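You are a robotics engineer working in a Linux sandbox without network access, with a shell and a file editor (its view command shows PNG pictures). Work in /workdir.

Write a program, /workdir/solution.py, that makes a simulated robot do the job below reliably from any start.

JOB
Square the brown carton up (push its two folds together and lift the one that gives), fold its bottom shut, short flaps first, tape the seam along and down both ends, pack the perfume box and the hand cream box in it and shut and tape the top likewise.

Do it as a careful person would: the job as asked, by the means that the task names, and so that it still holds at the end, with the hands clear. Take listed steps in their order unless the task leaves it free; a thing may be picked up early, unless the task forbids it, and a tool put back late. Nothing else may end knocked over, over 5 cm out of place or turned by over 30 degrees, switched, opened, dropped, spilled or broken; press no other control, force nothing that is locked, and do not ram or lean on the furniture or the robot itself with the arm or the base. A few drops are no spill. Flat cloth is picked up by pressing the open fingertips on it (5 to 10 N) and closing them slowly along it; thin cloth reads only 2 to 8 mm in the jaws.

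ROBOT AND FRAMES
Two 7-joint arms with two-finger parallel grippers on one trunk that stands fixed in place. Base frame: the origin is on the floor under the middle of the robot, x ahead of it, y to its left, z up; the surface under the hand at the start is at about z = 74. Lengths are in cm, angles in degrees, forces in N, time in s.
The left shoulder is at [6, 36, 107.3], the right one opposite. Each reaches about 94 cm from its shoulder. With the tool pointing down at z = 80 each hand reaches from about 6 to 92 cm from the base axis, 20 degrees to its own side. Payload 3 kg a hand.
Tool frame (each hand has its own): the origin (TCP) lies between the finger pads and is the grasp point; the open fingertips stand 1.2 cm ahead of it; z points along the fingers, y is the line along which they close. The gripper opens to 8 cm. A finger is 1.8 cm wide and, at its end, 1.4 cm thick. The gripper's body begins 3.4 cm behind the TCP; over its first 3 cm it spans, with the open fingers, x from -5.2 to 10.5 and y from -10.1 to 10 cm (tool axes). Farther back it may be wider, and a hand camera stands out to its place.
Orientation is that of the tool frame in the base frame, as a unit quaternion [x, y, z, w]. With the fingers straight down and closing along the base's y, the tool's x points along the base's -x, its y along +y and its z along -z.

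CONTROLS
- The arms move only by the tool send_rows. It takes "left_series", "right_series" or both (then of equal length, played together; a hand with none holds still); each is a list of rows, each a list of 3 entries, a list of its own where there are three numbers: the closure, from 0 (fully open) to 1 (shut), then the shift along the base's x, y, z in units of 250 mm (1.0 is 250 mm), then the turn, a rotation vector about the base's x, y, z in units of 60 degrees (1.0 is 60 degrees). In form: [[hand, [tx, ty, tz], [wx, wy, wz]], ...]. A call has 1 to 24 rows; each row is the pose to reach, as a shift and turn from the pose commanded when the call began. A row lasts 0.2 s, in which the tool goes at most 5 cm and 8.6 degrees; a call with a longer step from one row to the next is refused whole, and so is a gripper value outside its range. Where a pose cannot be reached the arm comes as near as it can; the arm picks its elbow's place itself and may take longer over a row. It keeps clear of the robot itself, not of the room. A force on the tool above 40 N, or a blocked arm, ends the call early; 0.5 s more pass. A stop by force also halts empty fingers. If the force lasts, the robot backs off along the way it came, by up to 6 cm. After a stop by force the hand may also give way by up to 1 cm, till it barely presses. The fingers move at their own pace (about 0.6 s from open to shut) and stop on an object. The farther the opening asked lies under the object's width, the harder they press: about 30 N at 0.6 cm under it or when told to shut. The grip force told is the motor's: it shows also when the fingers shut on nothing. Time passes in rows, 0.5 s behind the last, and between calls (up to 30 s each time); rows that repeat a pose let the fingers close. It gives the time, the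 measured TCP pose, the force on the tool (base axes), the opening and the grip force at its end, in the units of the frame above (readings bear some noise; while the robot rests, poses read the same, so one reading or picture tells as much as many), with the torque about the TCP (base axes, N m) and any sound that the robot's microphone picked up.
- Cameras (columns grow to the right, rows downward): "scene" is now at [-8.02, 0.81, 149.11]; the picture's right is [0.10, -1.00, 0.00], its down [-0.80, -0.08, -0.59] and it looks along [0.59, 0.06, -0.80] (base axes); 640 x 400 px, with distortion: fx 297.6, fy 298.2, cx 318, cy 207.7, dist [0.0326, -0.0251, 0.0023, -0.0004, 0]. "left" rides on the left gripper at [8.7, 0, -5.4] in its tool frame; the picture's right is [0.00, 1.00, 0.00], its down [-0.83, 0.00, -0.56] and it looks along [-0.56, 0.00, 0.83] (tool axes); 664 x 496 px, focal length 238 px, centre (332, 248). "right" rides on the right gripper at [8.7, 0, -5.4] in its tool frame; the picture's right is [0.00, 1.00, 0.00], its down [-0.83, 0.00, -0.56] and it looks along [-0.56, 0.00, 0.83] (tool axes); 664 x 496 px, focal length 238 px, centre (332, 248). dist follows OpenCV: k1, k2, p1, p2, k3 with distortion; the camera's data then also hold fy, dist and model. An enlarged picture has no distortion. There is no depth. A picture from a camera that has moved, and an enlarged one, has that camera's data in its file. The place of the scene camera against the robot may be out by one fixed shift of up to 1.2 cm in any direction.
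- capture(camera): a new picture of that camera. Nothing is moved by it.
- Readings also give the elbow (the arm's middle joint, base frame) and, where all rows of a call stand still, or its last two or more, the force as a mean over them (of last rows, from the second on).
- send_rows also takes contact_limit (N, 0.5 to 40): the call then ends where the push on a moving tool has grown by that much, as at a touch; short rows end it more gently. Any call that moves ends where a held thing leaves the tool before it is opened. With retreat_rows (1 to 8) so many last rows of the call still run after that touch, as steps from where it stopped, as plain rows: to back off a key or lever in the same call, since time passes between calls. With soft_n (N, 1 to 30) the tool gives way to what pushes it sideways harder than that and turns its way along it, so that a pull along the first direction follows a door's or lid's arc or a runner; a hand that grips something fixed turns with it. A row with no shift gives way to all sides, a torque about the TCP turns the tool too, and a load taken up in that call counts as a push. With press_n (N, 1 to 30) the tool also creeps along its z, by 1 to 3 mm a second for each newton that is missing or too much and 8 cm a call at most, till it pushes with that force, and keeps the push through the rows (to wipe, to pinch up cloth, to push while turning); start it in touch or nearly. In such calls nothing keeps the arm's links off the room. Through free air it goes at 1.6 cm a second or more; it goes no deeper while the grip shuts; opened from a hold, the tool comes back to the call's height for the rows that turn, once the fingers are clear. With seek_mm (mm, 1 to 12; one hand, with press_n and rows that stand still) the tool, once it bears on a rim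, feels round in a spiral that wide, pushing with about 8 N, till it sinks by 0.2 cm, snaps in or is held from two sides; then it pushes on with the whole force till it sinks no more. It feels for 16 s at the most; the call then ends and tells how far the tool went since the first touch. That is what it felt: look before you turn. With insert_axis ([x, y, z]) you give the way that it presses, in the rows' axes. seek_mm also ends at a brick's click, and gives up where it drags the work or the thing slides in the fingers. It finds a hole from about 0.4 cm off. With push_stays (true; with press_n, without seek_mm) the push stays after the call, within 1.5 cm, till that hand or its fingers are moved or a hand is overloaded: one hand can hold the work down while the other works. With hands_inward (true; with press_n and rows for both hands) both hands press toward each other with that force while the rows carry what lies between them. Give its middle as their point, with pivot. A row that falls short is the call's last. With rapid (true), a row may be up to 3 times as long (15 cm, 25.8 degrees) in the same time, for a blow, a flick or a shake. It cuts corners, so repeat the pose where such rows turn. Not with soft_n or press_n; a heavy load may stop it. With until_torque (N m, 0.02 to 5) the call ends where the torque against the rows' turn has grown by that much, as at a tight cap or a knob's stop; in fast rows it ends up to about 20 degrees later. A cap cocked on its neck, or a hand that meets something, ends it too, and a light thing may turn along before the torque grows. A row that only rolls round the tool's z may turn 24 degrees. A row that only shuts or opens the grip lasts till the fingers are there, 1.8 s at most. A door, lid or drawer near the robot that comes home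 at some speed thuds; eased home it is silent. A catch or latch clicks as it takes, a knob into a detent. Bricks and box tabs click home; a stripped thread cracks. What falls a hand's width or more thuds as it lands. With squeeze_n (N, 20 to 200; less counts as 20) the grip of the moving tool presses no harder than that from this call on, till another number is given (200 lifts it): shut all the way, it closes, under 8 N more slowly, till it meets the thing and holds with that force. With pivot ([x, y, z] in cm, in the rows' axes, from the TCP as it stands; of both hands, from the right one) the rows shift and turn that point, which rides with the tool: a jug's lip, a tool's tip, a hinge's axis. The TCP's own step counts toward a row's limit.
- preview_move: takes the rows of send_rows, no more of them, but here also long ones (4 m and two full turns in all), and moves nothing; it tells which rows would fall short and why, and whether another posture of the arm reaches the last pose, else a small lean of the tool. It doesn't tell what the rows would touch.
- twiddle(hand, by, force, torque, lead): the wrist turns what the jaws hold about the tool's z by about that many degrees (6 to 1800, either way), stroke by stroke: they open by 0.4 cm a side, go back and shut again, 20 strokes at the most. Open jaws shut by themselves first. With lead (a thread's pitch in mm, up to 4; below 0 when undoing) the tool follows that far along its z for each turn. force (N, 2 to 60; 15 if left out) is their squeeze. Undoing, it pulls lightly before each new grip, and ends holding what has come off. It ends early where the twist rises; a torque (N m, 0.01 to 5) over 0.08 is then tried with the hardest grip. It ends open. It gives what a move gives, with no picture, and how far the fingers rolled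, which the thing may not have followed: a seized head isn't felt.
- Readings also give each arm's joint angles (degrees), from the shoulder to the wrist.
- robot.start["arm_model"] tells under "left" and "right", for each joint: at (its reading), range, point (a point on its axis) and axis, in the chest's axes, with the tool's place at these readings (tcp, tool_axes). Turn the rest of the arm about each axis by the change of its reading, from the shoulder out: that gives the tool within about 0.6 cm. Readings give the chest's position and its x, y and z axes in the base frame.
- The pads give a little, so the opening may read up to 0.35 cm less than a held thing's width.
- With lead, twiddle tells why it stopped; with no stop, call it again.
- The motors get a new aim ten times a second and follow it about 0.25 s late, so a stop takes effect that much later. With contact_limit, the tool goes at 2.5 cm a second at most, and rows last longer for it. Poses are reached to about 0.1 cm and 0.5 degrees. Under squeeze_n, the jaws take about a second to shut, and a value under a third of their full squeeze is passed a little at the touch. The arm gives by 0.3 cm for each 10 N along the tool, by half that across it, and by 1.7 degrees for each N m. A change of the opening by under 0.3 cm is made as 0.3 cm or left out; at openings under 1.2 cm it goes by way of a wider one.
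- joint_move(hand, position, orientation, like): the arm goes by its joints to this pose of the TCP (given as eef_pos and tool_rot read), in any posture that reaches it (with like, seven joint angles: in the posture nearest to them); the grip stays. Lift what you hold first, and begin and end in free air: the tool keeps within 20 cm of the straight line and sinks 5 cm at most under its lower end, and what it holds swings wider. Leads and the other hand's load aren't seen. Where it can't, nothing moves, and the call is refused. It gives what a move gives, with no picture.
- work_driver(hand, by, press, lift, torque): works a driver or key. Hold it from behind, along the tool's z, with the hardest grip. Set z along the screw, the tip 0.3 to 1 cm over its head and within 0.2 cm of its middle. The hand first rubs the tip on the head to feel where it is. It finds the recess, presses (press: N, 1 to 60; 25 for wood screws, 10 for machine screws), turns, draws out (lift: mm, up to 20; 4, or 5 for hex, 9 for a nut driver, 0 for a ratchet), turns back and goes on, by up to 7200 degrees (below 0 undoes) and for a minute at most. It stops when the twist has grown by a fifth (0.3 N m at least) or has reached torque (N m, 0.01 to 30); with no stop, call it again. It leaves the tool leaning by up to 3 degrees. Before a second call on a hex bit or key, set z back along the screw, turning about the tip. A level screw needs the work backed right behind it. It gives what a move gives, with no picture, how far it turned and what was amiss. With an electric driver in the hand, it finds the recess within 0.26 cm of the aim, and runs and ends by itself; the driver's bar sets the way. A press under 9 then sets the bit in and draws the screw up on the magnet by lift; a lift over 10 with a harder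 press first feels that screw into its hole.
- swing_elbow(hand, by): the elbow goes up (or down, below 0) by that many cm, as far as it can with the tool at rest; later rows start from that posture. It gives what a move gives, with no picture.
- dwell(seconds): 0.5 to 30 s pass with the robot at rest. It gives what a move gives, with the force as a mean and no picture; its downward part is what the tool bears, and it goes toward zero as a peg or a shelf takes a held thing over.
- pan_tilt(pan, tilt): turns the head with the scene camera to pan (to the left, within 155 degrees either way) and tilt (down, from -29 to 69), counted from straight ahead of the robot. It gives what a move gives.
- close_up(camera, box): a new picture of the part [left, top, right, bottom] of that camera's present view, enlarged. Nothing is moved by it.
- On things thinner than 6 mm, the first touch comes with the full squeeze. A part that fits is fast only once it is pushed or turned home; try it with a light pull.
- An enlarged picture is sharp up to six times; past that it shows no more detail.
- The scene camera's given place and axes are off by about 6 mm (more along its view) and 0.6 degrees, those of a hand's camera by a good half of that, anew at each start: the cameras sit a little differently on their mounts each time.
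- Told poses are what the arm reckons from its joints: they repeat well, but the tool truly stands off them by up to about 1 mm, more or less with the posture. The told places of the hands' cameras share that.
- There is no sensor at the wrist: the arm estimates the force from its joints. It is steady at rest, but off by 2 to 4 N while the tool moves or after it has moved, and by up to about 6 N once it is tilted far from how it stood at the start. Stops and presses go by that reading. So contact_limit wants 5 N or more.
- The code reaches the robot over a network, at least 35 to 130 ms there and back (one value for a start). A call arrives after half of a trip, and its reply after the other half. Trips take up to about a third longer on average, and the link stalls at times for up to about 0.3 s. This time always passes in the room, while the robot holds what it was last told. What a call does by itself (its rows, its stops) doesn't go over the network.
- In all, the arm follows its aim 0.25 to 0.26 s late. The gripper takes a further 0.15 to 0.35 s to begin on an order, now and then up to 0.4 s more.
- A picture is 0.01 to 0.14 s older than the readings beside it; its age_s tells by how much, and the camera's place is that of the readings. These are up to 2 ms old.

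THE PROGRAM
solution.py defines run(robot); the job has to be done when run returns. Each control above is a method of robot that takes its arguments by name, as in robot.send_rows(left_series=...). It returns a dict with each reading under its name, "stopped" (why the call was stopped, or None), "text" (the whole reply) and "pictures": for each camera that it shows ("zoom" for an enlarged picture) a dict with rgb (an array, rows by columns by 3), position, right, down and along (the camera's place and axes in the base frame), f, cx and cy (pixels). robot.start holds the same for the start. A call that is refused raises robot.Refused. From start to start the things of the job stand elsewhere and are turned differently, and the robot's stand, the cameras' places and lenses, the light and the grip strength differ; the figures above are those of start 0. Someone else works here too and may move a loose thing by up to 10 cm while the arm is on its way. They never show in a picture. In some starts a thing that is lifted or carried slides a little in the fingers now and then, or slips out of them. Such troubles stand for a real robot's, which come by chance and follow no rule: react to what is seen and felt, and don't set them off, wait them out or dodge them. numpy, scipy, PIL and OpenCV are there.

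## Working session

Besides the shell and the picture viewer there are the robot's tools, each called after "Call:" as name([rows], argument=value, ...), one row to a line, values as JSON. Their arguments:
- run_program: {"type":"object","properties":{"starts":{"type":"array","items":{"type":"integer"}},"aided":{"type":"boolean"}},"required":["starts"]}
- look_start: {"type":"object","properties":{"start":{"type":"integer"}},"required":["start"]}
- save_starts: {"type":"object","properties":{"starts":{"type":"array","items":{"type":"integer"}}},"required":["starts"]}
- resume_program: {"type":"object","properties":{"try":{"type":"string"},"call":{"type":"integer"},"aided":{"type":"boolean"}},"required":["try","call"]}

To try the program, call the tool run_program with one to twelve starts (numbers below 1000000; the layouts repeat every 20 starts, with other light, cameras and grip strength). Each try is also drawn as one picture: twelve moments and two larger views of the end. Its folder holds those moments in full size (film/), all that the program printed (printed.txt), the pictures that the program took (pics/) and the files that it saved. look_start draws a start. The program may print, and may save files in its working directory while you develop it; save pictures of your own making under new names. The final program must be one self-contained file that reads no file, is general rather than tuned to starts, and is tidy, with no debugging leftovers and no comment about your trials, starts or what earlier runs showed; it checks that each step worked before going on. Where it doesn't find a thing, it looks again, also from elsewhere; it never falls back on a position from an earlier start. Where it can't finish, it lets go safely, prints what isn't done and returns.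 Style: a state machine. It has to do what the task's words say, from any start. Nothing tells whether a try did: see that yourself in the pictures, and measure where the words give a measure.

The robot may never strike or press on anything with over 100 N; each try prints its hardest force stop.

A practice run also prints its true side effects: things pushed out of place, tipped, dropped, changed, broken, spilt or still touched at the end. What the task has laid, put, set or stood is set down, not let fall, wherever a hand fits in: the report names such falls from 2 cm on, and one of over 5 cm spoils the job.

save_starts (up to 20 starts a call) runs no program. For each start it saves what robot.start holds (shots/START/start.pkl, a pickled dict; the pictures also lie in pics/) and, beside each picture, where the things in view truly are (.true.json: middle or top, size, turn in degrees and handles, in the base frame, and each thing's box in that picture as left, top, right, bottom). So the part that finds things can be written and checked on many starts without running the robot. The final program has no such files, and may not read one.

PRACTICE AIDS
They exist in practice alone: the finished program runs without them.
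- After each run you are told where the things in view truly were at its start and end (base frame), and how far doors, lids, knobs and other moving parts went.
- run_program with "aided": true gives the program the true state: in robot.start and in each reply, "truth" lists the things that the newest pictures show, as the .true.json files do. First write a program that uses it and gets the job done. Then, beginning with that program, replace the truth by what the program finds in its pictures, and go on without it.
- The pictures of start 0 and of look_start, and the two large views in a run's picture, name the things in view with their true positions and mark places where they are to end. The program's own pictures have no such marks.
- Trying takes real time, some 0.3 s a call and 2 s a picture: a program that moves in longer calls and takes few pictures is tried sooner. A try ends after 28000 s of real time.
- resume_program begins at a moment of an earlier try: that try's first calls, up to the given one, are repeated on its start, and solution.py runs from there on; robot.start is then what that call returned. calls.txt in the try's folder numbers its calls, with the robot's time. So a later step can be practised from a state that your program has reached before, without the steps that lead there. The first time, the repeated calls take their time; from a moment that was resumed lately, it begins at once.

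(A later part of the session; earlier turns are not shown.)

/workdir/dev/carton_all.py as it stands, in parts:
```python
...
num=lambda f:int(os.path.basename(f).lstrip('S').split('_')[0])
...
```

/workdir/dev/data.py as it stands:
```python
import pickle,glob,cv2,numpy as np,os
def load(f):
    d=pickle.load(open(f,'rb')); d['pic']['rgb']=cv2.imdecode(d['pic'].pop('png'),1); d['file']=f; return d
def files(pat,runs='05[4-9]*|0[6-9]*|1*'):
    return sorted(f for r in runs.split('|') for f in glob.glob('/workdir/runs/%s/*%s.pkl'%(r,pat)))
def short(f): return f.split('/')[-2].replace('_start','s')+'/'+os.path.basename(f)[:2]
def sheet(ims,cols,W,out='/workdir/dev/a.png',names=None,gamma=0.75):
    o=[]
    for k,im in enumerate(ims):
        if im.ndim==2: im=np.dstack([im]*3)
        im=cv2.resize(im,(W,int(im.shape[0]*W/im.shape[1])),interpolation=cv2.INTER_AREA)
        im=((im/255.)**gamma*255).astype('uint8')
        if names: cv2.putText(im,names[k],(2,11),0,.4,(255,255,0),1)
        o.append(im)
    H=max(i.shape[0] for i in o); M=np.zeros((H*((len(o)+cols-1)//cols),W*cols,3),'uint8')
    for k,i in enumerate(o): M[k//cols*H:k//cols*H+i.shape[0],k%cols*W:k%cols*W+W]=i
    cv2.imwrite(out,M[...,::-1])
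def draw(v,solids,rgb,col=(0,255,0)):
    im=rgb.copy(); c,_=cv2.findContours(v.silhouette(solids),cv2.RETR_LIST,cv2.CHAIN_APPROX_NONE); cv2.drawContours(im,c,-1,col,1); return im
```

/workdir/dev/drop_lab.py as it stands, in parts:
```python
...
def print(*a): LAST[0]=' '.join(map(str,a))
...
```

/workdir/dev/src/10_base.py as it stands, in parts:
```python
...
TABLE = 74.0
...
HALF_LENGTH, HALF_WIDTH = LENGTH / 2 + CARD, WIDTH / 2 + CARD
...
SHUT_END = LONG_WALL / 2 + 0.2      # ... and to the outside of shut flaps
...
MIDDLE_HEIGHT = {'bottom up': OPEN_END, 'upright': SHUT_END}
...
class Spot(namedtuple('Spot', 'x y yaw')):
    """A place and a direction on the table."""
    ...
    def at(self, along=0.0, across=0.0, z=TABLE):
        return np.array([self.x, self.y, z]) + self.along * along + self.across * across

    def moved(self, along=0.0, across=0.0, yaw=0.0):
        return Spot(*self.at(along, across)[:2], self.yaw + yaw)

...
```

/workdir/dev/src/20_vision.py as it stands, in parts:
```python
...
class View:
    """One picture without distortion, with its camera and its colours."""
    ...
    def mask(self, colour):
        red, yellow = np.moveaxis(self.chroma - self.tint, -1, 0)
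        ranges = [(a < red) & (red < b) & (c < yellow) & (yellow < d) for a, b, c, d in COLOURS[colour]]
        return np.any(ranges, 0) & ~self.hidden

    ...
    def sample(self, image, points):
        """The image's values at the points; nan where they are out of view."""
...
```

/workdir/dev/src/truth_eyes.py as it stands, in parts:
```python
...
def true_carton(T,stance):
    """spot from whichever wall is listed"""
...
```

Call:
run_program(starts=[144,147,148,149,151,153], aided=true)

```text
start 144: the program ran to its end; ended at 742 s after 340 calls; force stops 0; side effects: none; picture: runs/106_start144/film.png
truly, at the start (base frame, cm): brown carton middle [58.4, -10.5, 74.2], turned 43.0 degrees; perfume box middle [55.7, 18.7, 76.4], turned -45.0 degrees; brown carton inside top [61.3, -13.6, 81.8], turned 43.0 degrees; hand cream box middle [63.8, 27.5, 76.2], turned -40.0 degrees; wooden tray middle [59.8, 23.1, 74.6], turned 47.0 degrees; brown carton left bottom flap middle [61.4, -18.9, 74.8], turned to 0.0 degrees (shut 90.0, open 0.0); brown carton left wall middle [55.8, -12.9, 74.8], turned to 2.0 degrees (shut 90.0, open 0.0); brown carton front bottom flap middle [64.3, -16.8, 74.2], turned to 0.0 degrees (shut 90.0, open 0.0); brown carton back top flap middle [63.5, 6.0, 75.1], turned to 0.0 degrees (shut 90.0, open 0.0); brown carton right top flap middle [66.4, 8.1, 74.4], turned to -0.0 degrees (shut 90.0, open 0.0); brown carton left top flap middle [50.2, -6.8, 74.8], turned to 0.0 degrees (shut 90.0, open 0.0); brown carton front top flap middle [52.5, -4.2, 74.2], turned to 0.0 degrees (shut 90.0, open 0.0); red tape gun middle [60.7, -45.3, 76.9], turned -4.0 degrees; brown carton back bottom flap middle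 [75.3, -6.7, 75.1], turned to 0.0 degrees (shut 90.0, open 0.0); brown carton back wall middle [69.4, -0.3, 75.1], turned to 178.0 degrees (shut 90.0, open 0.0)
truly, at the end (base frame, cm): brown carton middle [52.2, -6.2, 79.0], turned 26.0 degrees; red tape gun middle [60.6, -44.9, 76.9], turned -4.0 degrees; wooden tray middle [59.8, 23.1, 74.6], turned 47.0 degrees; brown carton left top flap middle [48.8, -16.4, 83.1], turned to 94.0 degrees (shut 90.0, open 0.0); brown carton back top flap middle [57.1, -16.7, 83.8], turned to 90.5 degrees (shut 90.0, open 0.0); brown carton left wall middle [45.4, -18.0, 79.0], turned to 90.2 degrees (shut 90.0, open 0.0); brown carton back wall middle [58.7, -20.1, 79.0], turned to 89.8 degrees (shut 90.0, open 0.0); brown carton front top flap middle [53.8, -9.7, 83.8], turned to 90.5 degrees (shut 90.0, open 0.0)
truly, parts that move: brown carton left bottom flap turns from 90 (shut) to 0 (open) degrees: 0 at the start, 0 to 154.3 on the way, 89.7 at the end; brown carton left wall turns from 90 (shut) to 0 (open) degrees: 2 at the start, 2 to 135 on the way, 90.2 at the end; brown carton front bottom flap turns from 90 (shut) to 0 (open) degrees: 0 at the start, 0 to 90.6 on the way, 90 at the end; brown carton back top flap turns from 90 (shut) to 0 (open) degrees: 0 at the start, -94.9 to 90.6 on the way, 90.5 at the end; brown carton right top flap turns from 90 (shut) to 0 (open) degrees: -0 at the start, -0.1 to 155.8 on the way, 93.4 at the end; brown carton left top flap turns from 90 (shut) to 0 (open) degrees: 0 at the start, 0 to 157 on the way, 94 at the end; brown carton front top flap turns from 90 (shut) to 0 (open) degrees: 0 at the start, -93.6 to 90.5 on the way, 90.5 at the end; brown carton back bottom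 flap turns from 90 (shut) to 0 (open) degrees: 0 at the start, 0 to 90.5 on the way, 90 at the end
The carton is packed and taped.

start 147: the program ran to its end; ended at 730 s after 323 calls; force stops 1, the hardest at 40 N; side effects: none; picture: runs/106_start147/film.png
truly, at the start (base frame, cm): brown carton middle [63.8, 1.6, 74.2], turned -88.0 degrees; perfume box middle [56.4, 26.4, 76.4], turned -55.0 degrees; brown carton inside top [59.6, 1.4, 81.8], turned -88.0 degrees; hand cream box middle [65.9, 33.7, 76.2], turned -50.0 degrees; brown carton back bottom flap middle [55.8, -13.7, 75.1], turned to 0.0 degrees (shut 90.0, open 0.0); brown carton back wall middle [64.4, -13.4, 75.1], turned to 178.0 degrees (shut 90.0, open 0.0); wooden tray middle [61.2, 30.0, 74.6], turned 38.0 degrees; brown carton front bottom flap middle [55.2, 1.2, 74.2], turned to 0.0 degrees (shut 90.0, open 0.0); brown carton back top flap middle [73.1, -13.0, 75.1], turned to 0.0 degrees (shut 90.0, open 0.0); brown carton left bottom flap middle [55.4, 4.8, 74.8], turned to 0.0 degrees (shut 90.0, open 0.0); brown carton left wall middle [63.7, 5.1, 74.8], turned to 2.0 degrees (shut 90.0, open 0.0); brown carton front top flap middle [72.4, 2.0, 74.2], turned to 0.0 degrees (shut 90.0, open 0.0); brown carton left top flap middle [71.9, 5.5, 74.8], turned to 0.0 degrees (shut 90.0, open 0.0); red tape gun middle [62.6, -41.9, 76.9], turned 0.0 degrees
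truly, at the end (base frame, cm): brown carton middle [51.9, -5.4, 79.0], turned 26.0 degrees; red tape gun middle [62.8, -42.0, 76.9], turned 0.0 degrees; wooden tray middle [61.2, 30.0, 74.6], turned 38.0 degrees; brown carton left top flap middle [48.7, -15.4, 83.2], turned to 93.7 degrees (shut 90.0, open 0.0); brown carton back top flap middle [57.2, -15.6, 83.8], turned to 90.4 degrees (shut 90.0, open 0.0); brown carton left wall middle [45.3, -17.1, 79.0], turned to 88.7 degrees (shut 90.0, open 0.0); brown carton back wall middle [58.9, -19.1, 79.0], turned to 91.3 degrees (shut 90.0, open 0.0); brown carton front top flap middle [53.6, -8.8, 83.8], turned to 90.5 degrees (shut 90.0, open 0.0)
truly, parts that move: brown carton back bottom flap turns from 90 (shut) to 0 (open) degrees: 0 at the start, 0 to 90.5 on the way, 90 at the end; brown carton back wall turns from 90 (shut) to 0 (open) degrees: 178 at the start, 46.4 to 178 on the way, 91.3 at the end; brown carton front bottom flap turns from 90 (shut) to 0 (open) degrees: 0 at the start, 0 to 90.5 on the way, 90 at the end; brown carton back top flap turns from 90 (shut) to 0 (open) degrees: 0 at the start, -92.8 to 90.4 on the way, 90.4 at the end; brown carton left bottom flap turns from 90 (shut) to 0 (open) degrees: 0 at the start, 0 to 155.9 on the way, 90.4 at the end; brown carton left wall turns from 90 (shut) to 0 (open) degrees: 2 at the start, 2 to 133.6 on the way, 88.7 at the end; brown carton front top flap turns from 90 (shut) to 0 (open) degrees: 0 at the start, -94.7 to 90.5 on the way, 90.5 at the end; brown carton left top flap turns from 90 (shut) to 0 (open) degrees: 0 at the start, 0 to 156.4 on the way, 93.7 at the end
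return_gun: stopped in row 21 (right hand): the force on the tool passed its limit at 40 N (the readings are from after the stop); the commanded pose is now the measured one
The carton is packed and taped.

start 148: the program ran to its end; ended at 708 s after 322 calls; force stops 0; side effects: none; picture: runs/106_start148/film.png
truly, at the start (base frame, cm): brown carton middle [52.7, -3.2, 74.2], turned -118.0 degrees; perfume box middle [60.3, 23.0, 76.4], turned 21.0 degrees; brown carton inside top [48.9, -1.3, 81.8], turned -118.0 degrees; hand cream box middle [55.5, 34.0, 76.2], turned 26.0 degrees; wooden tray middle [57.9, 28.5, 74.6], turned 113.0 degrees; brown carton left top flap middle [61.6, -3.9, 74.8], turned to 0.0 degrees (shut 90.0, open 0.0); brown carton front top flap middle [60.3, -7.2, 74.2], turned to 0.0 degrees (shut 90.0, open 0.0); brown carton back top flap middle [53.4, -20.5, 75.1], turned to 0.0 degrees (shut 90.0, open 0.0); brown carton left wall middle [54.3, -0.1, 74.8], turned to 2.0 degrees (shut 90.0, open 0.0); brown carton back wall middle [45.8, -16.5, 75.1], turned to 178.0 degrees (shut 90.0, open 0.0); brown carton left bottom flap middle [47.0, 3.7, 74.8], turned to 0.0 degrees (shut 90.0, open 0.0); brown carton front bottom flap middle [45.0, 0.8, 74.2], turned to 0.0 degrees (shut 90.0, open 0.0); carton leaflet middle [91.6, -15.7, 87.3], turned -90.0 degrees; brown carton back bottom flap middle [38.1, -12.5, 75.1], turned to 0.0 degrees (shut 90.0, open 0.0)
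truly, at the end (base frame, cm): brown carton middle [51.8, -3.4, 79.0], turned 27.0 degrees; red tape gun middle [50.7, -47.4, 76.9], turned -1.0 degrees; wooden tray middle [57.9, 28.5, 74.6], turned 113.0 degrees; brown carton left top flap middle [48.5, -13.8, 83.1], turned to 95.1 degrees (shut 90.0, open 0.0); brown carton back top flap middle [56.5, -13.9, 83.8], turned to 90.4 degrees (shut 90.0, open 0.0); brown carton left wall middle [45.0, -15.4, 79.0], turned to 92.0 degrees (shut 90.0, open 0.0); brown carton front top flap middle [53.5, -6.8, 83.8], turned to 90.4 degrees (shut 90.0, open 0.0); brown carton back wall middle [58.2, -17.3, 79.0], turned to 88.0 degrees (shut 90.0, open 0.0)
truly, parts that move: brown carton left top flap turns from 90 (shut) to 0 (open) degrees: 0 at the start, 0 to 158.6 on the way, 95.1 at the end; brown carton front top flap turns from 90 (shut) to 0 (open) degrees: 0 at the start, -93.9 to 90.4 on the way, 90.4 at the end; brown carton back top flap turns from 90 (shut) to 0 (open) degrees: 0 at the start, -94.2 to 90.5 on the way, 90.4 at the end; brown carton left wall turns from 90 (shut) to 0 (open) degrees: 2 at the start, 2 to 135 on the way, 92 at the end; brown carton back wall turns from 90 (shut) to 0 (open) degrees: 178 at the start, 45 to 178 on the way, 88 at the end; brown carton left bottom flap turns from 90 (shut) to 0 (open) degrees: 0 at the start, 0 to 155.5 on the way, 90.2 at the end; brown carton front bottom flap turns from 90 (shut) to 0 (open) degrees: 0 at the start, 0 to 90.4 on the way, 90 at the end; brown carton back bottom flap turns from 90 (shut) to 0 (open) degrees: 0 at the start, 0 to 90.4 on the way, 90 at the end
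The carton is packed and taped.

start 149: the program ran to its end; ended at 759 s after 345 calls; force stops 0; side effects: none; picture: runs/106_start149/film.png
truly, at the start (base frame, cm): brown carton middle [50.8, -7.4, 74.2], turned -25.0 degrees; perfume box middle [58.0, 21.4, 76.4], turned 85.0 degrees; brown carton inside top [49.0, -11.3, 81.8], turned -25.0 degrees; hand cream box middle [46.0, 22.0, 76.2], turned 90.0 degrees; wooden tray middle [52.0, 21.7, 74.6], turned 177.0 degrees; brown carton back bottom flap middle [60.8, -21.6, 75.1], turned to 0.0 degrees (shut 90.0, open 0.0); brown carton back wall middle [64.4, -13.7, 75.1], turned to 178.0 degrees (shut 90.0, open 0.0); brown carton front bottom flap middle [47.1, -15.3, 74.2], turned to 0.0 degrees (shut 90.0, open 0.0); red tape gun middle [54.2, -50.5, 76.9], turned -11.0 degrees; brown carton back top flap middle [68.0, -5.9, 75.1], turned to 0.0 degrees (shut 90.0, open 0.0); brown carton right top flap middle [71.0, -7.7, 74.4], turned to -0.0 degrees (shut 90.0, open 0.0); brown carton left bottom flap middle [44.1, -13.5, 74.8], turned to 0.0 degrees (shut 90.0, open 0.0); brown carton left wall middle [47.6, -6.0, 74.8], turned to 2.0 degrees (shut 90.0, open 0.0); brown carton left top flap middle [51.0, 1.5, 74.8], turned to 0.0 degrees (shut 90.0, open 0.0); brown carton front top flap middle [54.4, 0.4, 74.2], turned to 0.0 degrees (shut 90.0, open 0.0)
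truly, at the end (base frame, cm): brown carton middle [52.8, -5.8, 79.0], turned 25.0 degrees; red tape gun middle [54.2, -50.8, 76.9], turned -18.0 degrees; wooden tray middle [52.0, 21.7, 74.6], turned 177.0 degrees; brown carton left top flap middle [49.6, -15.7, 83.3], turned to 92.1 degrees (shut 90.0, open 0.0); brown carton back top flap middle [58.2, -16.1, 83.8], turned to 90.5 degrees (shut 90.0, open 0.0); brown carton left wall middle [46.2, -17.4, 79.0], turned to 88.1 degrees (shut 90.0, open 0.0); brown carton back wall middle [59.8, -19.5, 79.0], turned to 91.9 degrees (shut 90.0, open 0.0); brown carton front top flap middle [54.5, -9.3, 83.8], turned to 90.4 degrees (shut 90.0, open 0.0)
truly, parts that move: brown carton back bottom flap turns from 90 (shut) to 0 (open) degrees: 0 at the start, 0 to 90.5 on the way, 90 at the end; brown carton back wall turns from 90 (shut) to 0 (open) degrees: 178 at the start, 47.4 to 178 on the way, 91.9 at the end; brown carton front bottom flap turns from 90 (shut) to 0 (open) degrees: 0 at the start, 0 to 90.4 on the way, 90 at the end; brown carton back top flap turns from 90 (shut) to 0 (open) degrees: 0 at the start, -94.8 to 90.5 on the way, 90.5 at the end; brown carton right top flap turns from 90 (shut) to 0 (open) degrees: -0 at the start, -1.3 to 158.2 on the way, 94.8 at the end; brown carton left bottom flap turns from 90 (shut) to 0 (open) degrees: 0 at the start, 0 to 155.3 on the way, 90.1 at the end; brown carton left wall turns from 90 (shut) to 0 (open) degrees: 2 at the start, 2 to 132.6 on the way, 88.1 at the end; brown carton left top flap turns from 90 (shut) to 0 (open) degrees: 0 at the start, 0 to 153.9 on the way, 92.1 at the end
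return_gun: stopped in row 13 (right hand): the held thing left the tool; the commanded pose is now the measured one
The carton is packed and taped.

start 151: the program ran to its end; ended at 712 s after 320 calls; force stops 0; side effects: none; picture: runs/106_start151/film.png
truly, at the start (base frame, cm): brown carton middle [64.0, -9.4, 74.2], turned -70.0 degrees; perfume box middle [64.1, 25.5, 76.4], turned 136.0 degrees; brown carton inside top [60.1, -10.9, 81.8], turned -70.0 degrees; hand cream box middle [56.2, 16.5, 76.2], turned 141.0 degrees; wooden tray middle [60.2, 21.0, 74.6], turned -131.0 degrees; brown carton front bottom flap middle [55.9, -12.4, 74.2], turned to 0.0 degrees (shut 90.0, open 0.0); brown carton left bottom flap middle [55.1, -9.0, 74.8], turned to 0.0 degrees (shut 90.0, open 0.0); brown carton back bottom flap middle [61.2, -26.5, 75.1], turned to 0.0 degrees (shut 90.0, open 0.0); brown carton left wall middle [62.8, -6.1, 74.8], turned to 2.0 degrees (shut 90.0, open 0.0); brown carton back wall middle [69.3, -23.4, 75.1], turned to 178.0 degrees (shut 90.0, open 0.0); brown carton left top flap middle [70.5, -3.2, 74.8], turned to 0.0 degrees (shut 90.0, open 0.0); brown carton front top flap middle [72.1, -6.4, 74.2], turned to 0.0 degrees (shut 90.0, open 0.0); brown carton back top flap middle [77.3, -20.4, 75.1], turned to 0.0 degrees (shut 90.0, open 0.0); red tape gun middle [60.3, -48.2, 76.9], turned -23.0 degrees
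truly, at the end (base frame, cm): brown carton middle [52.6, -8.0, 79.0], turned 26.0 degrees; brown carton left top flap middle [49.2, -18.4, 83.2], turned to 93.6 degrees (shut 90.0, open 0.0); red tape gun middle [60.7, -48.5, 76.9], turned -23.0 degrees; brown carton back top flap middle [57.2, -18.6, 83.8], turned to 90.4 degrees (shut 90.0, open 0.0); wooden tray middle [60.2, 21.0, 74.6], turned -131.0 degrees; brown carton left wall middle [45.7, -20.0, 79.0], turned to 92.1 degrees (shut 90.0, open 0.0); brown carton back wall middle [58.8, -22.1, 79.0], turned to 87.9 degrees (shut 90.0, open 0.0); brown carton front top flap middle [54.3, -11.4, 83.8], turned to 90.4 degrees (shut 90.0, open 0.0)
truly, parts that move: brown carton front bottom flap turns from 90 (shut) to 0 (open) degrees: 0 at the start, 0 to 90.4 on the way, 90 at the end; brown carton left bottom flap turns from 90 (shut) to 0 (open) degrees: 0 at the start, 0 to 156.8 on the way, 90.9 at the end; brown carton back bottom flap turns from 90 (shut) to 0 (open) degrees: 0 at the start, 0 to 90.4 on the way, 90 at the end; brown carton left wall turns from 90 (shut) to 0 (open) degrees: 2 at the start, 2 to 135 on the way, 92.1 at the end; brown carton back wall turns from 90 (shut) to 0 (open) degrees: 178 at the start, 45 to 178 on the way, 87.9 at the end; brown carton left top flap turns from 90 (shut) to 0 (open) degrees: 0 at the start, 0 to 156.3 on the way, 93.6 at the end; brown carton front top flap turns from 90 (shut) to 0 (open) degrees: 0 at the start, -94 to 90.4 on the way, 90.4 at the end; brown carton back top flap turns from 90 (shut) to 0 (open) degrees: 0 at the start, -95 to 90.4 on the way, 90.4 at the end
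The carton is packed and taped.

start 153: the program ran to its end; ended at 726 s after 323 calls; force stops 0; side effects: none; picture: runs/106_start153/film.png
truly, at the start (base frame, cm): brown carton middle [50.5, -13.5, 74.2], turned -90.0 degrees; perfume box middle [50.3, 12.7, 76.4], turned -65.0 degrees; brown carton inside top [46.2, -13.5, 81.8], turned -90.0 degrees; hand cream box middle [60.9, 18.1, 76.2], turned -61.0 degrees; brown carton back wall middle [50.5, -28.5, 75.1], turned to 178.0 degrees (shut 90.0, open 0.0); brown carton back top flap middle [59.1, -28.5, 75.1], turned to 0.0 degrees (shut 90.0, open 0.0); brown carton back bottom flap middle [41.8, -28.5, 75.1], turned to 0.0 degrees (shut 90.0, open 0.0); wooden tray middle [55.6, 15.4, 74.6], turned 27.0 degrees; red tape gun middle [52.6, -52.0, 76.9], turned 0.0 degrees; brown carton front top flap middle [59.1, -13.5, 74.2], turned to 0.0 degrees (shut 90.0, open 0.0); brown carton left wall middle [50.5, -10.0, 74.8], turned to 2.0 degrees (shut 90.0, open 0.0); brown carton left top flap middle [58.7, -10.0, 74.8], turned to 0.0 degrees (shut 90.0, open 0.0); brown carton front bottom flap middle [41.8, -13.5, 74.2], turned to 0.0 degrees (shut 90.0, open 0.0); brown carton left bottom flap middle [42.2, -10.0, 74.8], turned to 0.0 degrees (shut 90.0, open 0.0); carton leaflet middle [90.5, -21.0, 87.3], turned -90.0 degrees
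truly, at the end (base frame, cm): brown carton middle [52.7, -8.1, 79.0], turned 25.0 degrees; red tape gun middle [53.4, -52.2, 76.9], turned 0.0 degrees; brown carton left top flap middle [49.1, -18.5, 83.1], turned to 95.0 degrees (shut 90.0, open 0.0); brown carton back top flap middle [57.1, -18.8, 83.8], turned to 90.4 degrees (shut 90.0, open 0.0); wooden tray middle [55.6, 15.4, 74.6], turned 27.0 degrees; brown carton left wall middle [45.6, -20.0, 79.0], turned to 92.2 degrees (shut 90.0, open 0.0); brown carton back wall middle [58.7, -22.3, 79.0], turned to 87.8 degrees (shut 90.0, open 0.0); brown carton front top flap middle [54.3, -11.6, 83.8], turned to 90.4 degrees (shut 90.0, open 0.0)
truly, parts that move: brown carton back wall turns from 90 (shut) to 0 (open) degrees: 178 at the start, 45 to 178 on the way, 87.8 at the end; brown carton back top flap turns from 90 (shut) to 0 (open) degrees: 0 at the start, -94.5 to 90.5 on the way, 90.4 at the end; brown carton back bottom flap turns from 90 (shut) to 0 (open) degrees: 0 at the start, 0 to 90.4 on the way, 90 at the end; brown carton front top flap turns from 90 (shut) to 0 (open) degrees: 0 at the start, -94.2 to 90.4 on the way, 90.4 at the end; brown carton left wall turns from 90 (shut) to 0 (open) degrees: 2 at the start, 2 to 135 on the way, 92.2 at the end; brown carton left top flap turns from 90 (shut) to 0 (open) degrees: 0 at the start, 0 to 158.5 on the way, 95 at the end; brown carton front bottom flap turns from 90 (shut) to 0 (open) degrees: 0 at the start, 0 to 90.4 on the way, 90 at the end; brown carton left bottom flap turns from 90 (shut) to 0 (open) degrees: 0 at the start, 0 to 154.6 on the way, 89.7 at the end
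The carton is packed and taped.
```

```bash
cd /workdir && bash dev/sum.sh 106; grep -n -B14 -A28 "stopped in row" runs/106_start147/log.txt | grep -v "roll" | cut -c1-260 | head -60
```

```text
106_start144 ppppQUslcgTrceboPkPkslcgTrc. grip ['41'] shares 0.00 1.00 1.00 1.00 0.21 0.22 0.00 1.00 1.00 1.00 maxerr [0.41, 0.4, 1.7] elbow 42
106_start147 ppQUslcgTr!FceboPkPkslcgTrc. grip ['25'] shares 0.00 1.00 1.00 1.00 0.23 0.25 0.00 1.00 1.00 1.00 maxerr [0.25, 0.17, 1.7] elbow 43
        #132 send_rows [] stopped in row 21 (right hand): the force on the tool passed its limit at 40 N (the readings are from after the stop); the commanded pose is now the 
106_start148 ppQUslcgTrceboPkPkslcgTrc. grip ['31'] shares 0.00 1.00 1.00 1.00 0.23 0.21 0.00 1.00 1.00 1.00 maxerr [0.5, 0.47, 2.9] elbow 45
106_start149 pppQUslcgTrceboPkPkslcgTr!FFc. grip ['28'] shares 0.00 1.00 1.00 0.82 0.20 0.22 0.00 1.00 1.00 1.00 maxerr [0.66, 0.36, 3.5] elbow 42
        #314 send_rows [] stopped in row 13 (right hand): the held thing left the tool; the commanded pose is now the measured one
106_start151 ppQUslcgTrceboPkPkslcgTrc. grip ['24'] shares 0.00 1.00 1.00 1.00 0.21 0.23 0.00 1.00 1.00 1.00 maxerr [0.29, 0.16, 3.6] elbow 40
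106_start153 ppQUslcgTrceboPkPkslcgTrc. grip ['20'] shares 0.00 1.00 1.00 1.00 0.19 0.20 0.00 1.00 1.00 1.00 maxerr [0.58, 0.28, 2.6] elbow 40
74-   FORCE #125 tape l 18 [-2.2 0.2 18.2] r 8 [-1.9 -3.4 -7.3]
76-   FORCE #126 tape l 18 [-1.5 -0.2 18.2] r 9 [-1.6 -3.4 -8.1]
78-   FORCE #127 tape l 18 [-1.6 0.4 18.2] r 8 [-3.1 -2.2 -6.9]
79-   #127 send_rows ['heard: snap'] None
81-   FORCE #128 tape l 18 [-1.0 -0.2 17.5] r 7 [0.6 -1.1 -7.2]
83-   FORCE #129 tape l 18 [-2.8 -0.4 17.4] r 6 [-1.9 -1.1 -5.9]
84-STATE #129 t=296 return_gun elbows 31 -45
85-    gun_slide 1.75 (0.0s)
86-   FORCE #131 return_gun l 20 [-3.1 0.5 19.8] r 5 [-1.4 -0.7 -4.3]
87:   #132 send_rows [] stopped in row 21 (right hand): the force on the tool passed its limit at 40 N (the readings are from after the stop); the commanded pose is now the measured one
88-   TROUBLE l [61.3 -9.6 92.6] e[0.0 0.0 0.0] F[-1.2 -0.2 1.7] w7.99 g0 J[10,46,39,83,-31,62,56] | r [58.9 -43.7 79.9] e[0.0 0.0 0.0] F[0.7 0.2 0.6] w0.41 g0 J[-16,27,7,127,-6,31,3]
89-time: 306.4
90-left_eef_pos: [61.33, -9.59, 92.58]
91-left_tool_rot: [0.0, 1.0, 0.0, 0.004]
92-left_wrist_force: [-1.2, -0.2, 1.7]
93-left_ft_torque: [0.08, 0.0, -0.11]
94-left_grip_width: 7.99
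95-left_gripper_force: 0.0
96-left_joint angles: [10.3, 45.6, 39.3, 83.2, -31.1, 62.1, 55.8]
97-left_elbow: [31.71, 26.01, 124.91]
98-right_eef_pos: [58.85, -43.72, 79.89]
99-right_tool_rot: [0.056, 0.998, 0.002, -0.034]
100-right_wrist_for
101-STATE #132 t=306 recover elbows 26 -48
102-STATE #136 t=316 inspect elbows 31 -40
103-    jury {'bottom up/92/50': 95.0, 'bottom up/92/90': 100.0}
104-    carton ('bottom up', 92, 90) [55.8 -12.1 204.0] planned [55.8 -12.0 205.0] err(al -0.11 ac 0.02 yaw 0.3) Kbf=90 Kw=91 fbf=90 lbf=93 rbf=94 rw=89 (1.6s)
105-STATE #142 t=319 fetch_gun elbows 31 -32
106-    gun 0 [62.9 -43.8 350.2] TRUE [62.8, -43.7, 76.9] yaw -10.0 tilt 0 h [[53.3, -43.8, 76.9]] (7.1s)
107-STATE #145 t=319 check_tape elbows 0 0
108-    share 1.00 (0.0s)
109-    share 1.00 (0.0s)
110-    share 1.00 (0.0s)
111-STATE #150 t=342 turn_onto_end elbows 31 -32
112-STATE #156 t=358 inspect elbows 34 -42
113-    jury {'bottom up/92/90': 88.2, 'on end/0/0': 100.0}
114-    carton ('on end', 0, 0) [55.4 -12.1 181.2] planned [55.5 -12.0 183.0] err(al 0.06 ac 0.11 yaw -1.7) Kbf=90 Kw=91 fbf=90 rw=89 (1.5s)
115-STATE #162 t=366 turn_onto_bottom elbows 35 -41
```

```bash
cd /workdir && grep -n -B6 -A22 "stopped in row" runs/106_start149/log.txt | grep -v " roll" | cut -c1-240 | head -40
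```

```text
196-   FORCE #311 tape l 19 [-0.9 4.3 18.0] r 4 [1.2 -0.5 -4.0]
197-STATE #311 t=690 return_gun elbows 31 -48
198-    gun_slide 1.75 (0.0s)
199-   FORCE #313 return_gun l 19 [-0.4 4.4 18.2] r 6 [-0.8 -1.2 -5.6]
200-   FORCE #314 return_gun l 19 [-0.6 4.5 18.4] r 2 [0.6 -1.7 -0.1]
201:   #314 send_rows [] stopped in row 13 (right hand): the held thing left the tool; the commanded pose is now the measured one
202-   TROUBLE l [61.7 -10.2 85.2] e[0.0 0.0 0.0] F[-0.6 4.5 18.4] w7.95 g0 J[13,53,36,82,-35,57,57] | r [50.9 -51.4 89.0] e[0.0 0.0 0.0] F[0.6 -1.7 -0.1] w0.00 g20 J[-26,19,1,120,19,71,23]
203-time: 696.4
204-left_eef_pos: [61.66, -10.15, 85.24]
205-left_tool_rot: [0.003, 1.0, 0.0, 0.004]
206-left_wrist_force: [-0.6, 4.5, 18.4]
207-left_still pressing with: 18
208-left_ft_torque: [0.14, 0.17, -0.12]
209-left_grip_width: 7.95
210-left_gripper_force: 0.1
211-left_joint angles: [12.6, 52.7, 36.4, 81.7, -34.8, 56.7, 57.0]
212-left_elbow: [33.39, 24.89, 121.12]
213-right_eef_pos: [50.94, -51.39, 89.01]
214-right_tool_rot: [0.472, 0.83
215-STATE #314 t=696 recover elbows 25 -50
216-STATE #318 t=705 inspect elbows 31 -44
217-    jury {'upright/92/50': 96.1, 'upright/92/90': 100.0}
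218-    carton ('upright', 92, 90) [56.4 -12.6 204.8] planned [56.0 -12.7 205.0] err(al -0.10 ac -0.05 yaw -2.3) Ktf=90 Kw=92 ftf=90 ltf=92 lw=88 (1.2s)
219-STATE #324 t=707 fetch_gun elbows 31 -32
220-    gun 0 [47.9 -51.0 309.5] TRUE [47.3, -51.1, 76.9] yaw -51.0 tilt 0 h [[40.0, -45.0, 76.9]] (6.7s)
221-    route 4: 48,-51,310 55,-50,349 55,-50,349 (0.8s)
222-    stroke right 4 cam -130..-91 lean -0 (0.6s)
223-STATE #331 t=732 inspect elbows 31 -42
```

```bash
cd /workdir && cat dev/tails.py | head -30; python3 dev/tails.py '106*'; grep " roll" runs/106_start149/log.txt | head -8 | cut -c1-150
```

```text
import sys; sys.path.insert(0,'/workdir/dev')
from data import *
ims=[];names=[]
for r in sys.argv[1:]:
  for d in sorted(glob.glob('/workdir/runs/'+r)):
    al=sorted(glob.glob(d+'/*.pkl'))
    for i,f in enumerate(al):
        if f.endswith('right.pkl') and ('check_tape' in f or 'probe' in f and i==len(al)-1):
            z=[g for g in al[:i] if g.endswith('zoom.pkl')][-1]; im=load(z)['pic']['rgb']; h,w=im.shape[:2]; k=min(h,w)*0.33
            ims+=[cv2.resize(im[int(h/2-k*.8):int(h/2+k*1.0),int(w/2-k):int(w/2+k)],(200,180)),cv2.resize(load(f)['pic']['rgb'][190:390,225:445],(200,180))]; names+=[d[-11:].replace('start','')+' '+os.path.basename(f)[:3],'']
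sheet(ims,min(len(ims),8),150 if len(ims)>4 else 250,names=names,gamma=.65)
    roll [-13.9 -6.3 90.0] lag -0.02 dz 0.03 F[0.3 -0.7 -4.9] w2.20 g28 slide 0.00 0 (0.0s)
    roll [-13.6 -8.1 90.0] lag -0.02 dz -0.01 F[0.5 -1.0 -3.0] w2.20 g28 slide 0.00 0 (0.0s)
    roll [-11.0 -8.1 86.0] lag -0.80 dz 0.06 F[7.0 1.9 -4.2] w2.23 g28 slide 0.00 0 (0.0s)
    roll [-9.1 -1.8 86.0] lag -0.85 dz 0.04 F[6.9 0.9 -6.1] w2.44 g28 slide 0.00 2 (0.0s)
    roll [-9.4 2.8 98.0] lag -0.06 dz 0.00 F[1.0 -1.0 -4.5] w2.20 g28 slide 0.00 0 (0.0s)
    roll [-5.0 1.1 98.0] lag 0.04 dz 0.12 F[0.5 0.6 3.3] w2.20 g28 slide -0.45 2 (0.0s)
    roll [9.0 0.9 130.0] lag -0.16 dz 0.05 F[-0.2 -1.6 3.5] w2.20 g28 slide -0.45 0 (0.0s)
    roll [14.1 -1.7 158.0] lag 0.10 dz -0.19 F[0.1 -1.1 -4.5] w2.20 g28 slide -0.45 0 (0.0s)
```

View /workdir/dev/a.png

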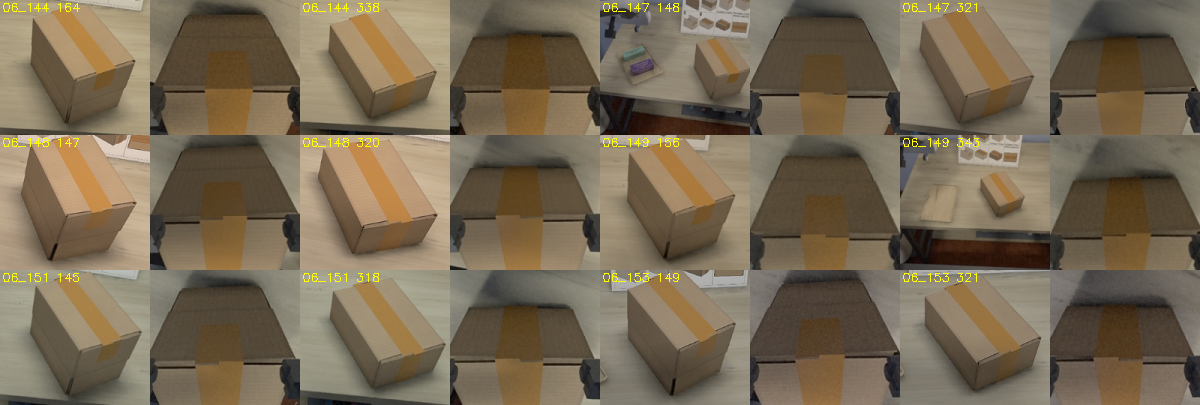

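```bash
cd /workdir && cat dev/t14.py; python3 dev/t14.py '106*'
```

```text
exec(open('/workdir/dev/carton_all.py').read())
ims=[]
for d in sorted(glob.glob('/workdir/runs/'+sys.argv[1])):
    fs=sorted(glob.glob(d+'/*check_tape_right.pkl'),key=num)
    if len(fs)<2: continue
    st=pickle.load(open(sorted(glob.glob(d+'/S*_report.st'))[0],'rb')); c=Spot(*st['carton'])
    h=load(fs[-1]); v=View(h['pic']); top=TABLE+2*SHUT_END
    a,z=np.meshgrid(np.arange(-4.5,4.5,.04),np.arange(0.5,-10.5,-.04))
    P=c.at(-HALF_LENGTH,0,top)+a[...,None]*c.across+z[...,None]*Z
    px=v.pixels(P)[0].astype(np.float32); im=cv2.remap(h['pic']['rgb'],px[...,0],px[...,1],cv2.INTER_CUBIC).astype(float)
    im=np.clip(im/np.percentile(im[40:230],99.5)*255,0,255).astype(np.uint8)
    for k in (0,2,4,6,8): cv2.line(im,(0,int((k+.5)/.04)),(12,int((k+.5)/.04)),(0,0,255),1)
    ims.append(im)
cv2.imwrite('/workdir/dev/a.png',np.hstack(ims)[...,::-1])
```

View /workdir/dev/a.png

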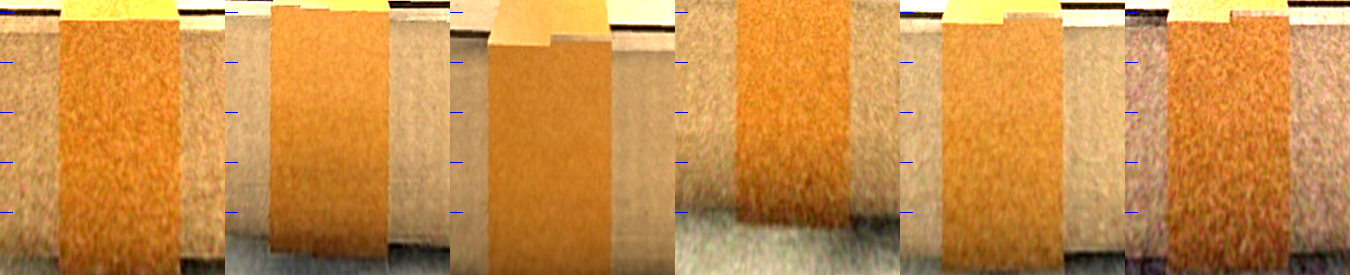

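```bash
cd /workdir && cat dev/carton_all.py | head -40; cat dev/data.py; grep -E "STATE|carton \(" runs/106_start149/log.txt | sed -n 14,26p | cut -c1-170
```

```text
"""offline: every inspect of the aided runs"""
import sys,re; sys.path.insert(0,'/workdir/dev')
from data import *
from multiprocessing import Pool
for n in ('10_base','20_vision','30_poses','35_eyes'): exec(open('/workdir/dev/src/%s.py'%n).read())
exec('def true_carton'+open('/workdir/dev/src/dev_tail.py').read().split('def true_carton')[1].split('class Proxy')[0])
num=lambda f:int(os.path.basename(f).lstrip('S').split('_')[0])
def cases(runs='07[5-9]*|08*|09*|1*'):
    out=[]
    for r in runs.split('|'):
      for rd in sorted(glob.glob('/workdir/runs/'+r)):
        P=sorted(glob.glob(rd+'/*.pkl'),key=num)
        for st in sorted(glob.glob(rd+'/S*_inspect.st'),key=num):
            z=[i for i,f in enumerate(P) if num(f)>num(st) and f.endswith('inspect_zoom.pkl')]
            if not z or num(P[z[0]])>num(st)+6: continue
            i=z[0]; hands=[f for f in P[i+1:i+4] if f.endswith(('left.pkl','right.pkl')) and num(f)<=num(P[i])+3 and re.search('inspect|take_gun|_pack_',f)][:2]
            out.append((st,P[i],hands if len(hands)==2 else []))
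    return out
def setup(c):
    st,z,hands=c; d=pickle.load(open(st,'rb')); tints,shift,top,_=d['eyes']; Z0=load(z); T=dict(Z0['truth'])
    if not T: return None
    views=[View(Z0['pic'],tints['scene'],shift)]; rgbs=[Z0['pic']['rgb']]
    for f in hands:
        h=load(f); views.append(View(h['pic'],tints[f.split('_')[-1][:-4]])); rgbs.append(h['pic']['rgb']); T={**h['truth'],**T}
    ob=d['room'][1]; lf=(ob['leaflet'] if isinstance(ob,dict) else ob[6:]); leaflet=Spot(*lf[0][0]).moved(-8) if lf else None
    return dict(views=views,rgbs=rgbs,T=T,leaflet=leaflet,expected={Stage(*k):Spot(*v) for k,v in d['expected'].items()},name=st.split('/')[-2].replace('_start','s')+'/%d'%num(st),top=top)
def error(s,stage,spot):
    t=true_carton(s['T'],stage.stance)
    if not t: return None
    t=t.facing(spot.yaw); d=spot.at()-t.at(); return [d@spot.along,d@spot.across,spot.yaw-t.yaw]
def table(rows):
    import collections; D=collections.defaultdict(list)
    for k,e,n in rows:
        if e: D[k].append(e+[n])
    for k in sorted(D):
        v=np.array([x[:3] for x in D[k]]); w=D[k][np.argmax((np.abs(v)/[.5,.5,3]).max(1))]
        print('%-44s %3d mean %5.2f %5.2f %5.1f sd %.2f %.2f %.1f max %.2f %.2f %.1f %s'%(k,len(v),*v.mean(0),*v.std(0),*np.abs(v).max(0),w[3]))
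import pickle,glob,cv2,numpy as np,os
def load(f):
    d=pickle.load(open(f,'rb')); d['pic']['rgb']=cv2.imdecode(d['pic'].pop('png'),1); d['file']=f; return d
def files(pat,runs='05[4-9]*|0[6-9]*|1*'):
    return sorted(f for r in runs.split('|') for f in glob.glob('/workdir/runs/%s/*%s.pkl'%(r,pat)))
def short(f): return f.split('/')[-2].replace('_start','s')+'/'+os.path.basename(f)[:2]
def sheet(ims,cols,W,out='/workdir/dev/a.png',names=None,gamma=0.75):
    o=[]
    for k,im in enumerate(ims):
        if im.ndim==2: im=np.dstack([im]*3)
        im=cv2.resize(im,(W,int(im.shape[0]*W/im.shape[1])),interpolation=cv2.INTER_AREA)
        im=((im/255.)**gamma*255).astype('uint8')
        if names: cv2.putText(im,names[k],(2,11),0,.4,(255,255,0),1)
        o.append(im)
    H=max(i.shape[0] for i in o); M=np.zeros((H*((len(o)+cols-1)//cols),W*cols,3),'uint8')
    for k,i in enumerate(o): M[k//cols*H:k//cols*H+i.shape[0],k%cols*W:k%cols*W+W]=i
    cv2.imwrite(out,M[...,::-1])
def draw(v,solids,rgb,col=(0,255,0)):
    im=rgb.copy(); c,_=cv2.findContours(v.silhouette(solids),cv2.RETR_LIST,cv2.CHAIN_APPROX_NONE); cv2.drawContours(im,c,-1,col,1); return im
STATE #83 t=160 check_short_flaps elbows 32 -33
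STATE #83 t=160 fold_long_flaps elbows 0 0
STATE #91 t=183 inspect elbows 38 -37
    carton ('bottom up', 92, 50) [55.6 -12.8 205.2] planned [55.5 -13.0 205.0] err(al -0.15 ac -0.15 yaw 1.9) Kbf=50 Kw=92 fbf=50 lbf=93 rbf=95 rw=88 (1.5s)
STATE #97 t=190 check_tape elbows 42 -35
STATE #97 t=190 take_gun elbows 0 0
STATE #105 t=213 tape elbows 31 -51
STATE #138 t=304 return_gun elbows 31 -45
STATE #147 t=326 inspect elbows 32 -50
    carton ('bottom up', 92, 90) [56.0 -12.8 205.2] planned [55.6 -12.8 205.0] err(al -0.39 ac -0.13 yaw 1.4) Kbf=90 Kw=92 fbf=90 lbf=93 rbf=95 rw=88 (1.5s)
STATE #153 t=332 check_tape elbows 31 -35
STATE #158 t=348 turn_onto_end elbows 31 -32
STATE #164 t=364 inspect elbows 34 -42
```

```bash
cd /workdir && cat > dev/t15.py <<'EOF'
exec(open('/workdir/dev/carton_all.py').read())
for r in sys.argv[1:]:
  for d in sorted(glob.glob('/workdir/runs/'+r)):
    out=[]
    for f in sorted(glob.glob(d+'/*check_tape_right.pkl'),key=num):
        sts=[s for s in sorted(glob.glob(d+'/S*.st'),key=num) if num(s)>=num(f)]
        if not sts: continue
        st=pickle.load(open(sts[0],'rb')); c=Spot(*st['carton']); stance=st['stage'][0]
        if stance not in MIDDLE_HEIGHT: continue
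        h=load(f); v=View(h['pic'],st['eyes'][0]['right']); top=TABLE+MIDDLE_HEIGHT[stance]+SHUT_END
        shifts=np.arange(-1.5,1.51,.05)
        L=np.array([np.nanmean(v.sample(v.light,np.array([c.at(-HALF_LENGTH+s,a,top) for a in np.arange(-1.5,1.6,.25)]))) for s in shifts])
        k=np.argmax(L[4:]-L[:-4])+2; s=shifts[k]
        def length(c):
            m=v.mask('tape'); ds=np.arange(.5,10,.1)
            q=np.array([np.mean(v.sample(m,np.array([c.at(-HALF_LENGTH,a,top-z) for a in(-.5,0,.5)]))==1) for z in ds]); return .5+.1*q.sum()
        t=true_carton(h['truth'],stance)
        out.append('%s s%5.2f c%.2f len %.1f -> %.1f'%(stance[:3],s,(L[4:]-L[:-4]).max(),length(c),length(c.moved(s))))
    print(d[-12:],' | '.join(out))
EOF
python3 dev/t15.py '09[2-9]*' '100*' '106*'
```

```text
s/092_start1 bot s 0.05 c0.21 len 6.3 -> 6.4 | upr s-0.15 c0.18 len 9.9 -> 9.7
/092_start14 bot s 0.05 c0.24 len 6.2 -> 6.3 | upr s-0.60 c0.23 len 10.0 -> 9.5
/092_start19 bot s-1.20 c0.29 len 6.9 -> 5.4 | upr s-0.55 c0.24 len 9.9 -> 9.8
s/092_start6 bot s 0.50 c0.18 len 5.2 -> 5.8 | upr s 0.40 c0.16 len 9.2 -> 9.8
093_start100 bot s 0.05 c0.33 len 6.1 -> 6.2 | upr s-0.50 c0.34 len 10.0 -> 9.9
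093_start102 bot s-0.05 c0.28 len 6.1 -> 6.0 | upr s-0.05 c0.24 len 10.0 -> 10.0
093_start103 bot s 0.25 c0.21 len 6.6 -> 6.9 | bot s-0.10 c0.20 len 6.0 -> 5.9 | bot s-0.25 c0.21 len 6.0 -> 5.7 | upr s-0.30 c0.17 len 10.0 -> 9.9
093_start104 bot s 0.20 c0.31 len 5.8 -> 6.0
093_start107 bot s 1.35 c0.17 len 5.4 -> 7.0 | upr s 1.00 c0.22 len 9.9 -> 10.0
093_start118 bot s 0.20 c0.16 len 5.8 -> 6.1 | bot s 0.55 c0.16 len 5.4 -> 6.0 | bot s 0.50 c0.16 len 5.4 -> 5.9 | bot s 0.40 c0.13 len 5.5 -> 6.0 | bot s 0.45 c0.14 len 5.4 -> 6.0 | bot s 0.50 c0.15 len 5.4 -> 6.0 | bot s 0.50 c0.15 len 5.4 -> 6.0
094_start103 
094_start104 bot s 0.55 c0.29 len 5.4 -> 6.1 | upr s 0.35 c0.29 len 9.3 -> 9.8
094_start105 
094_start108 bot s 0.15 c0.28 len 6.1 -> 6.3 | upr s-0.20 c0.22 len 10.0 -> 9.8
094_start109 bot s-0.85 c0.24 len 7.1 -> 6.0 | upr s-0.95 c0.25 len 10.0 -> 9.4
094_start118 bot s 0.50 c0.24 len 5.4 -> 6.0
095_start103 
096_start103 
097_start105 
098_start105 
099_start120 bot s 0.40 c0.17 len 5.2 -> 5.7 | upr s-0.05 c0.12 len 9.4 -> 9.3
099_start121 bot s 0.05 c0.28 len 6.1 -> 6.1 | upr s-0.15 c0.28 len 10.0 -> 9.9
099_start122 bot s 0.25 c0.32 len 5.8 -> 6.1 | upr s-0.05 c0.26 len 9.8 -> 9.8
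099_start123 bot s-1.25 c0.15 len 7.0 -> 5.5 | upr s-1.15 c0.19 len 10.0 -> 9.3
099_start126 bot s-0.45 c0.21 len 6.1 -> 5.6 | upr s 0.20 c0.16 len 9.3 -> 9.6
099_start138 bot s 1.00 c0.24 len 5.3 -> 6.5 | upr s-0.20 c0.30 len 9.4 -> 9.1
100_start125 bot s 0.25 c0.37 len 5.8 -> 6.1 | upr s-0.05 c0.33 len 9.8 -> 9.7
100_start130 bot s-0.15 c0.18 len 6.1 -> 5.9 | upr s 0.00 c0.18 len 9.6 -> 9.6
100_start132 bot s 0.50 c0.30 len 5.5 -> 6.1 | upr s 0.25 c0.24 len 9.7 -> 10.0
100_start134 bot s-0.40 c0.16 len 4.3 -> 3.9 | bot s-0.05 c0.17 len 4.2 -> 4.2 | bot s-0.50 c0.15 len 6.4 -> 5.8 | upr s-0.90 c0.23 len 10.0 -> 9.1
100_start135 bot s-0.55 c0.26 len 6.4 -> 5.7 | upr s-0.65 c0.22 len 10.0 -> 9.4
100_start139 bot s-0.20 c0.26 len 6.3 -> 6.0 | upr s-0.40 c0.27 len 10.0 -> 9.8
106_start144 bot s-0.15 c0.28 len 6.3 -> 6.1 | upr s-0.40 c0.32 len 10.0 -> 9.9
106_start147 bot s 0.65 c0.16 len 5.8 -> 6.6 | upr s 0.15 c0.24 len 9.6 -> 9.9
106_start148 bot s-1.40 c0.18 len 7.3 -> 5.4 | upr s-1.30 c0.15 len 9.8 -> 9.2
106_start149 bot s 1.15 c0.09 len 4.8 -> 6.1 | upr s 0.90 c0.07 len 8.5 -> 9.8
106_start151 bot s-0.10 c0.16 len 5.9 -> 5.8 | upr s 0.00 c0.13 len 10.0 -> 10.0
106_start153 bot s-0.85 c0.20 len 6.9 -> 5.7 | upr s-0.40 c0.17 len 10.0 -> 9.7
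```

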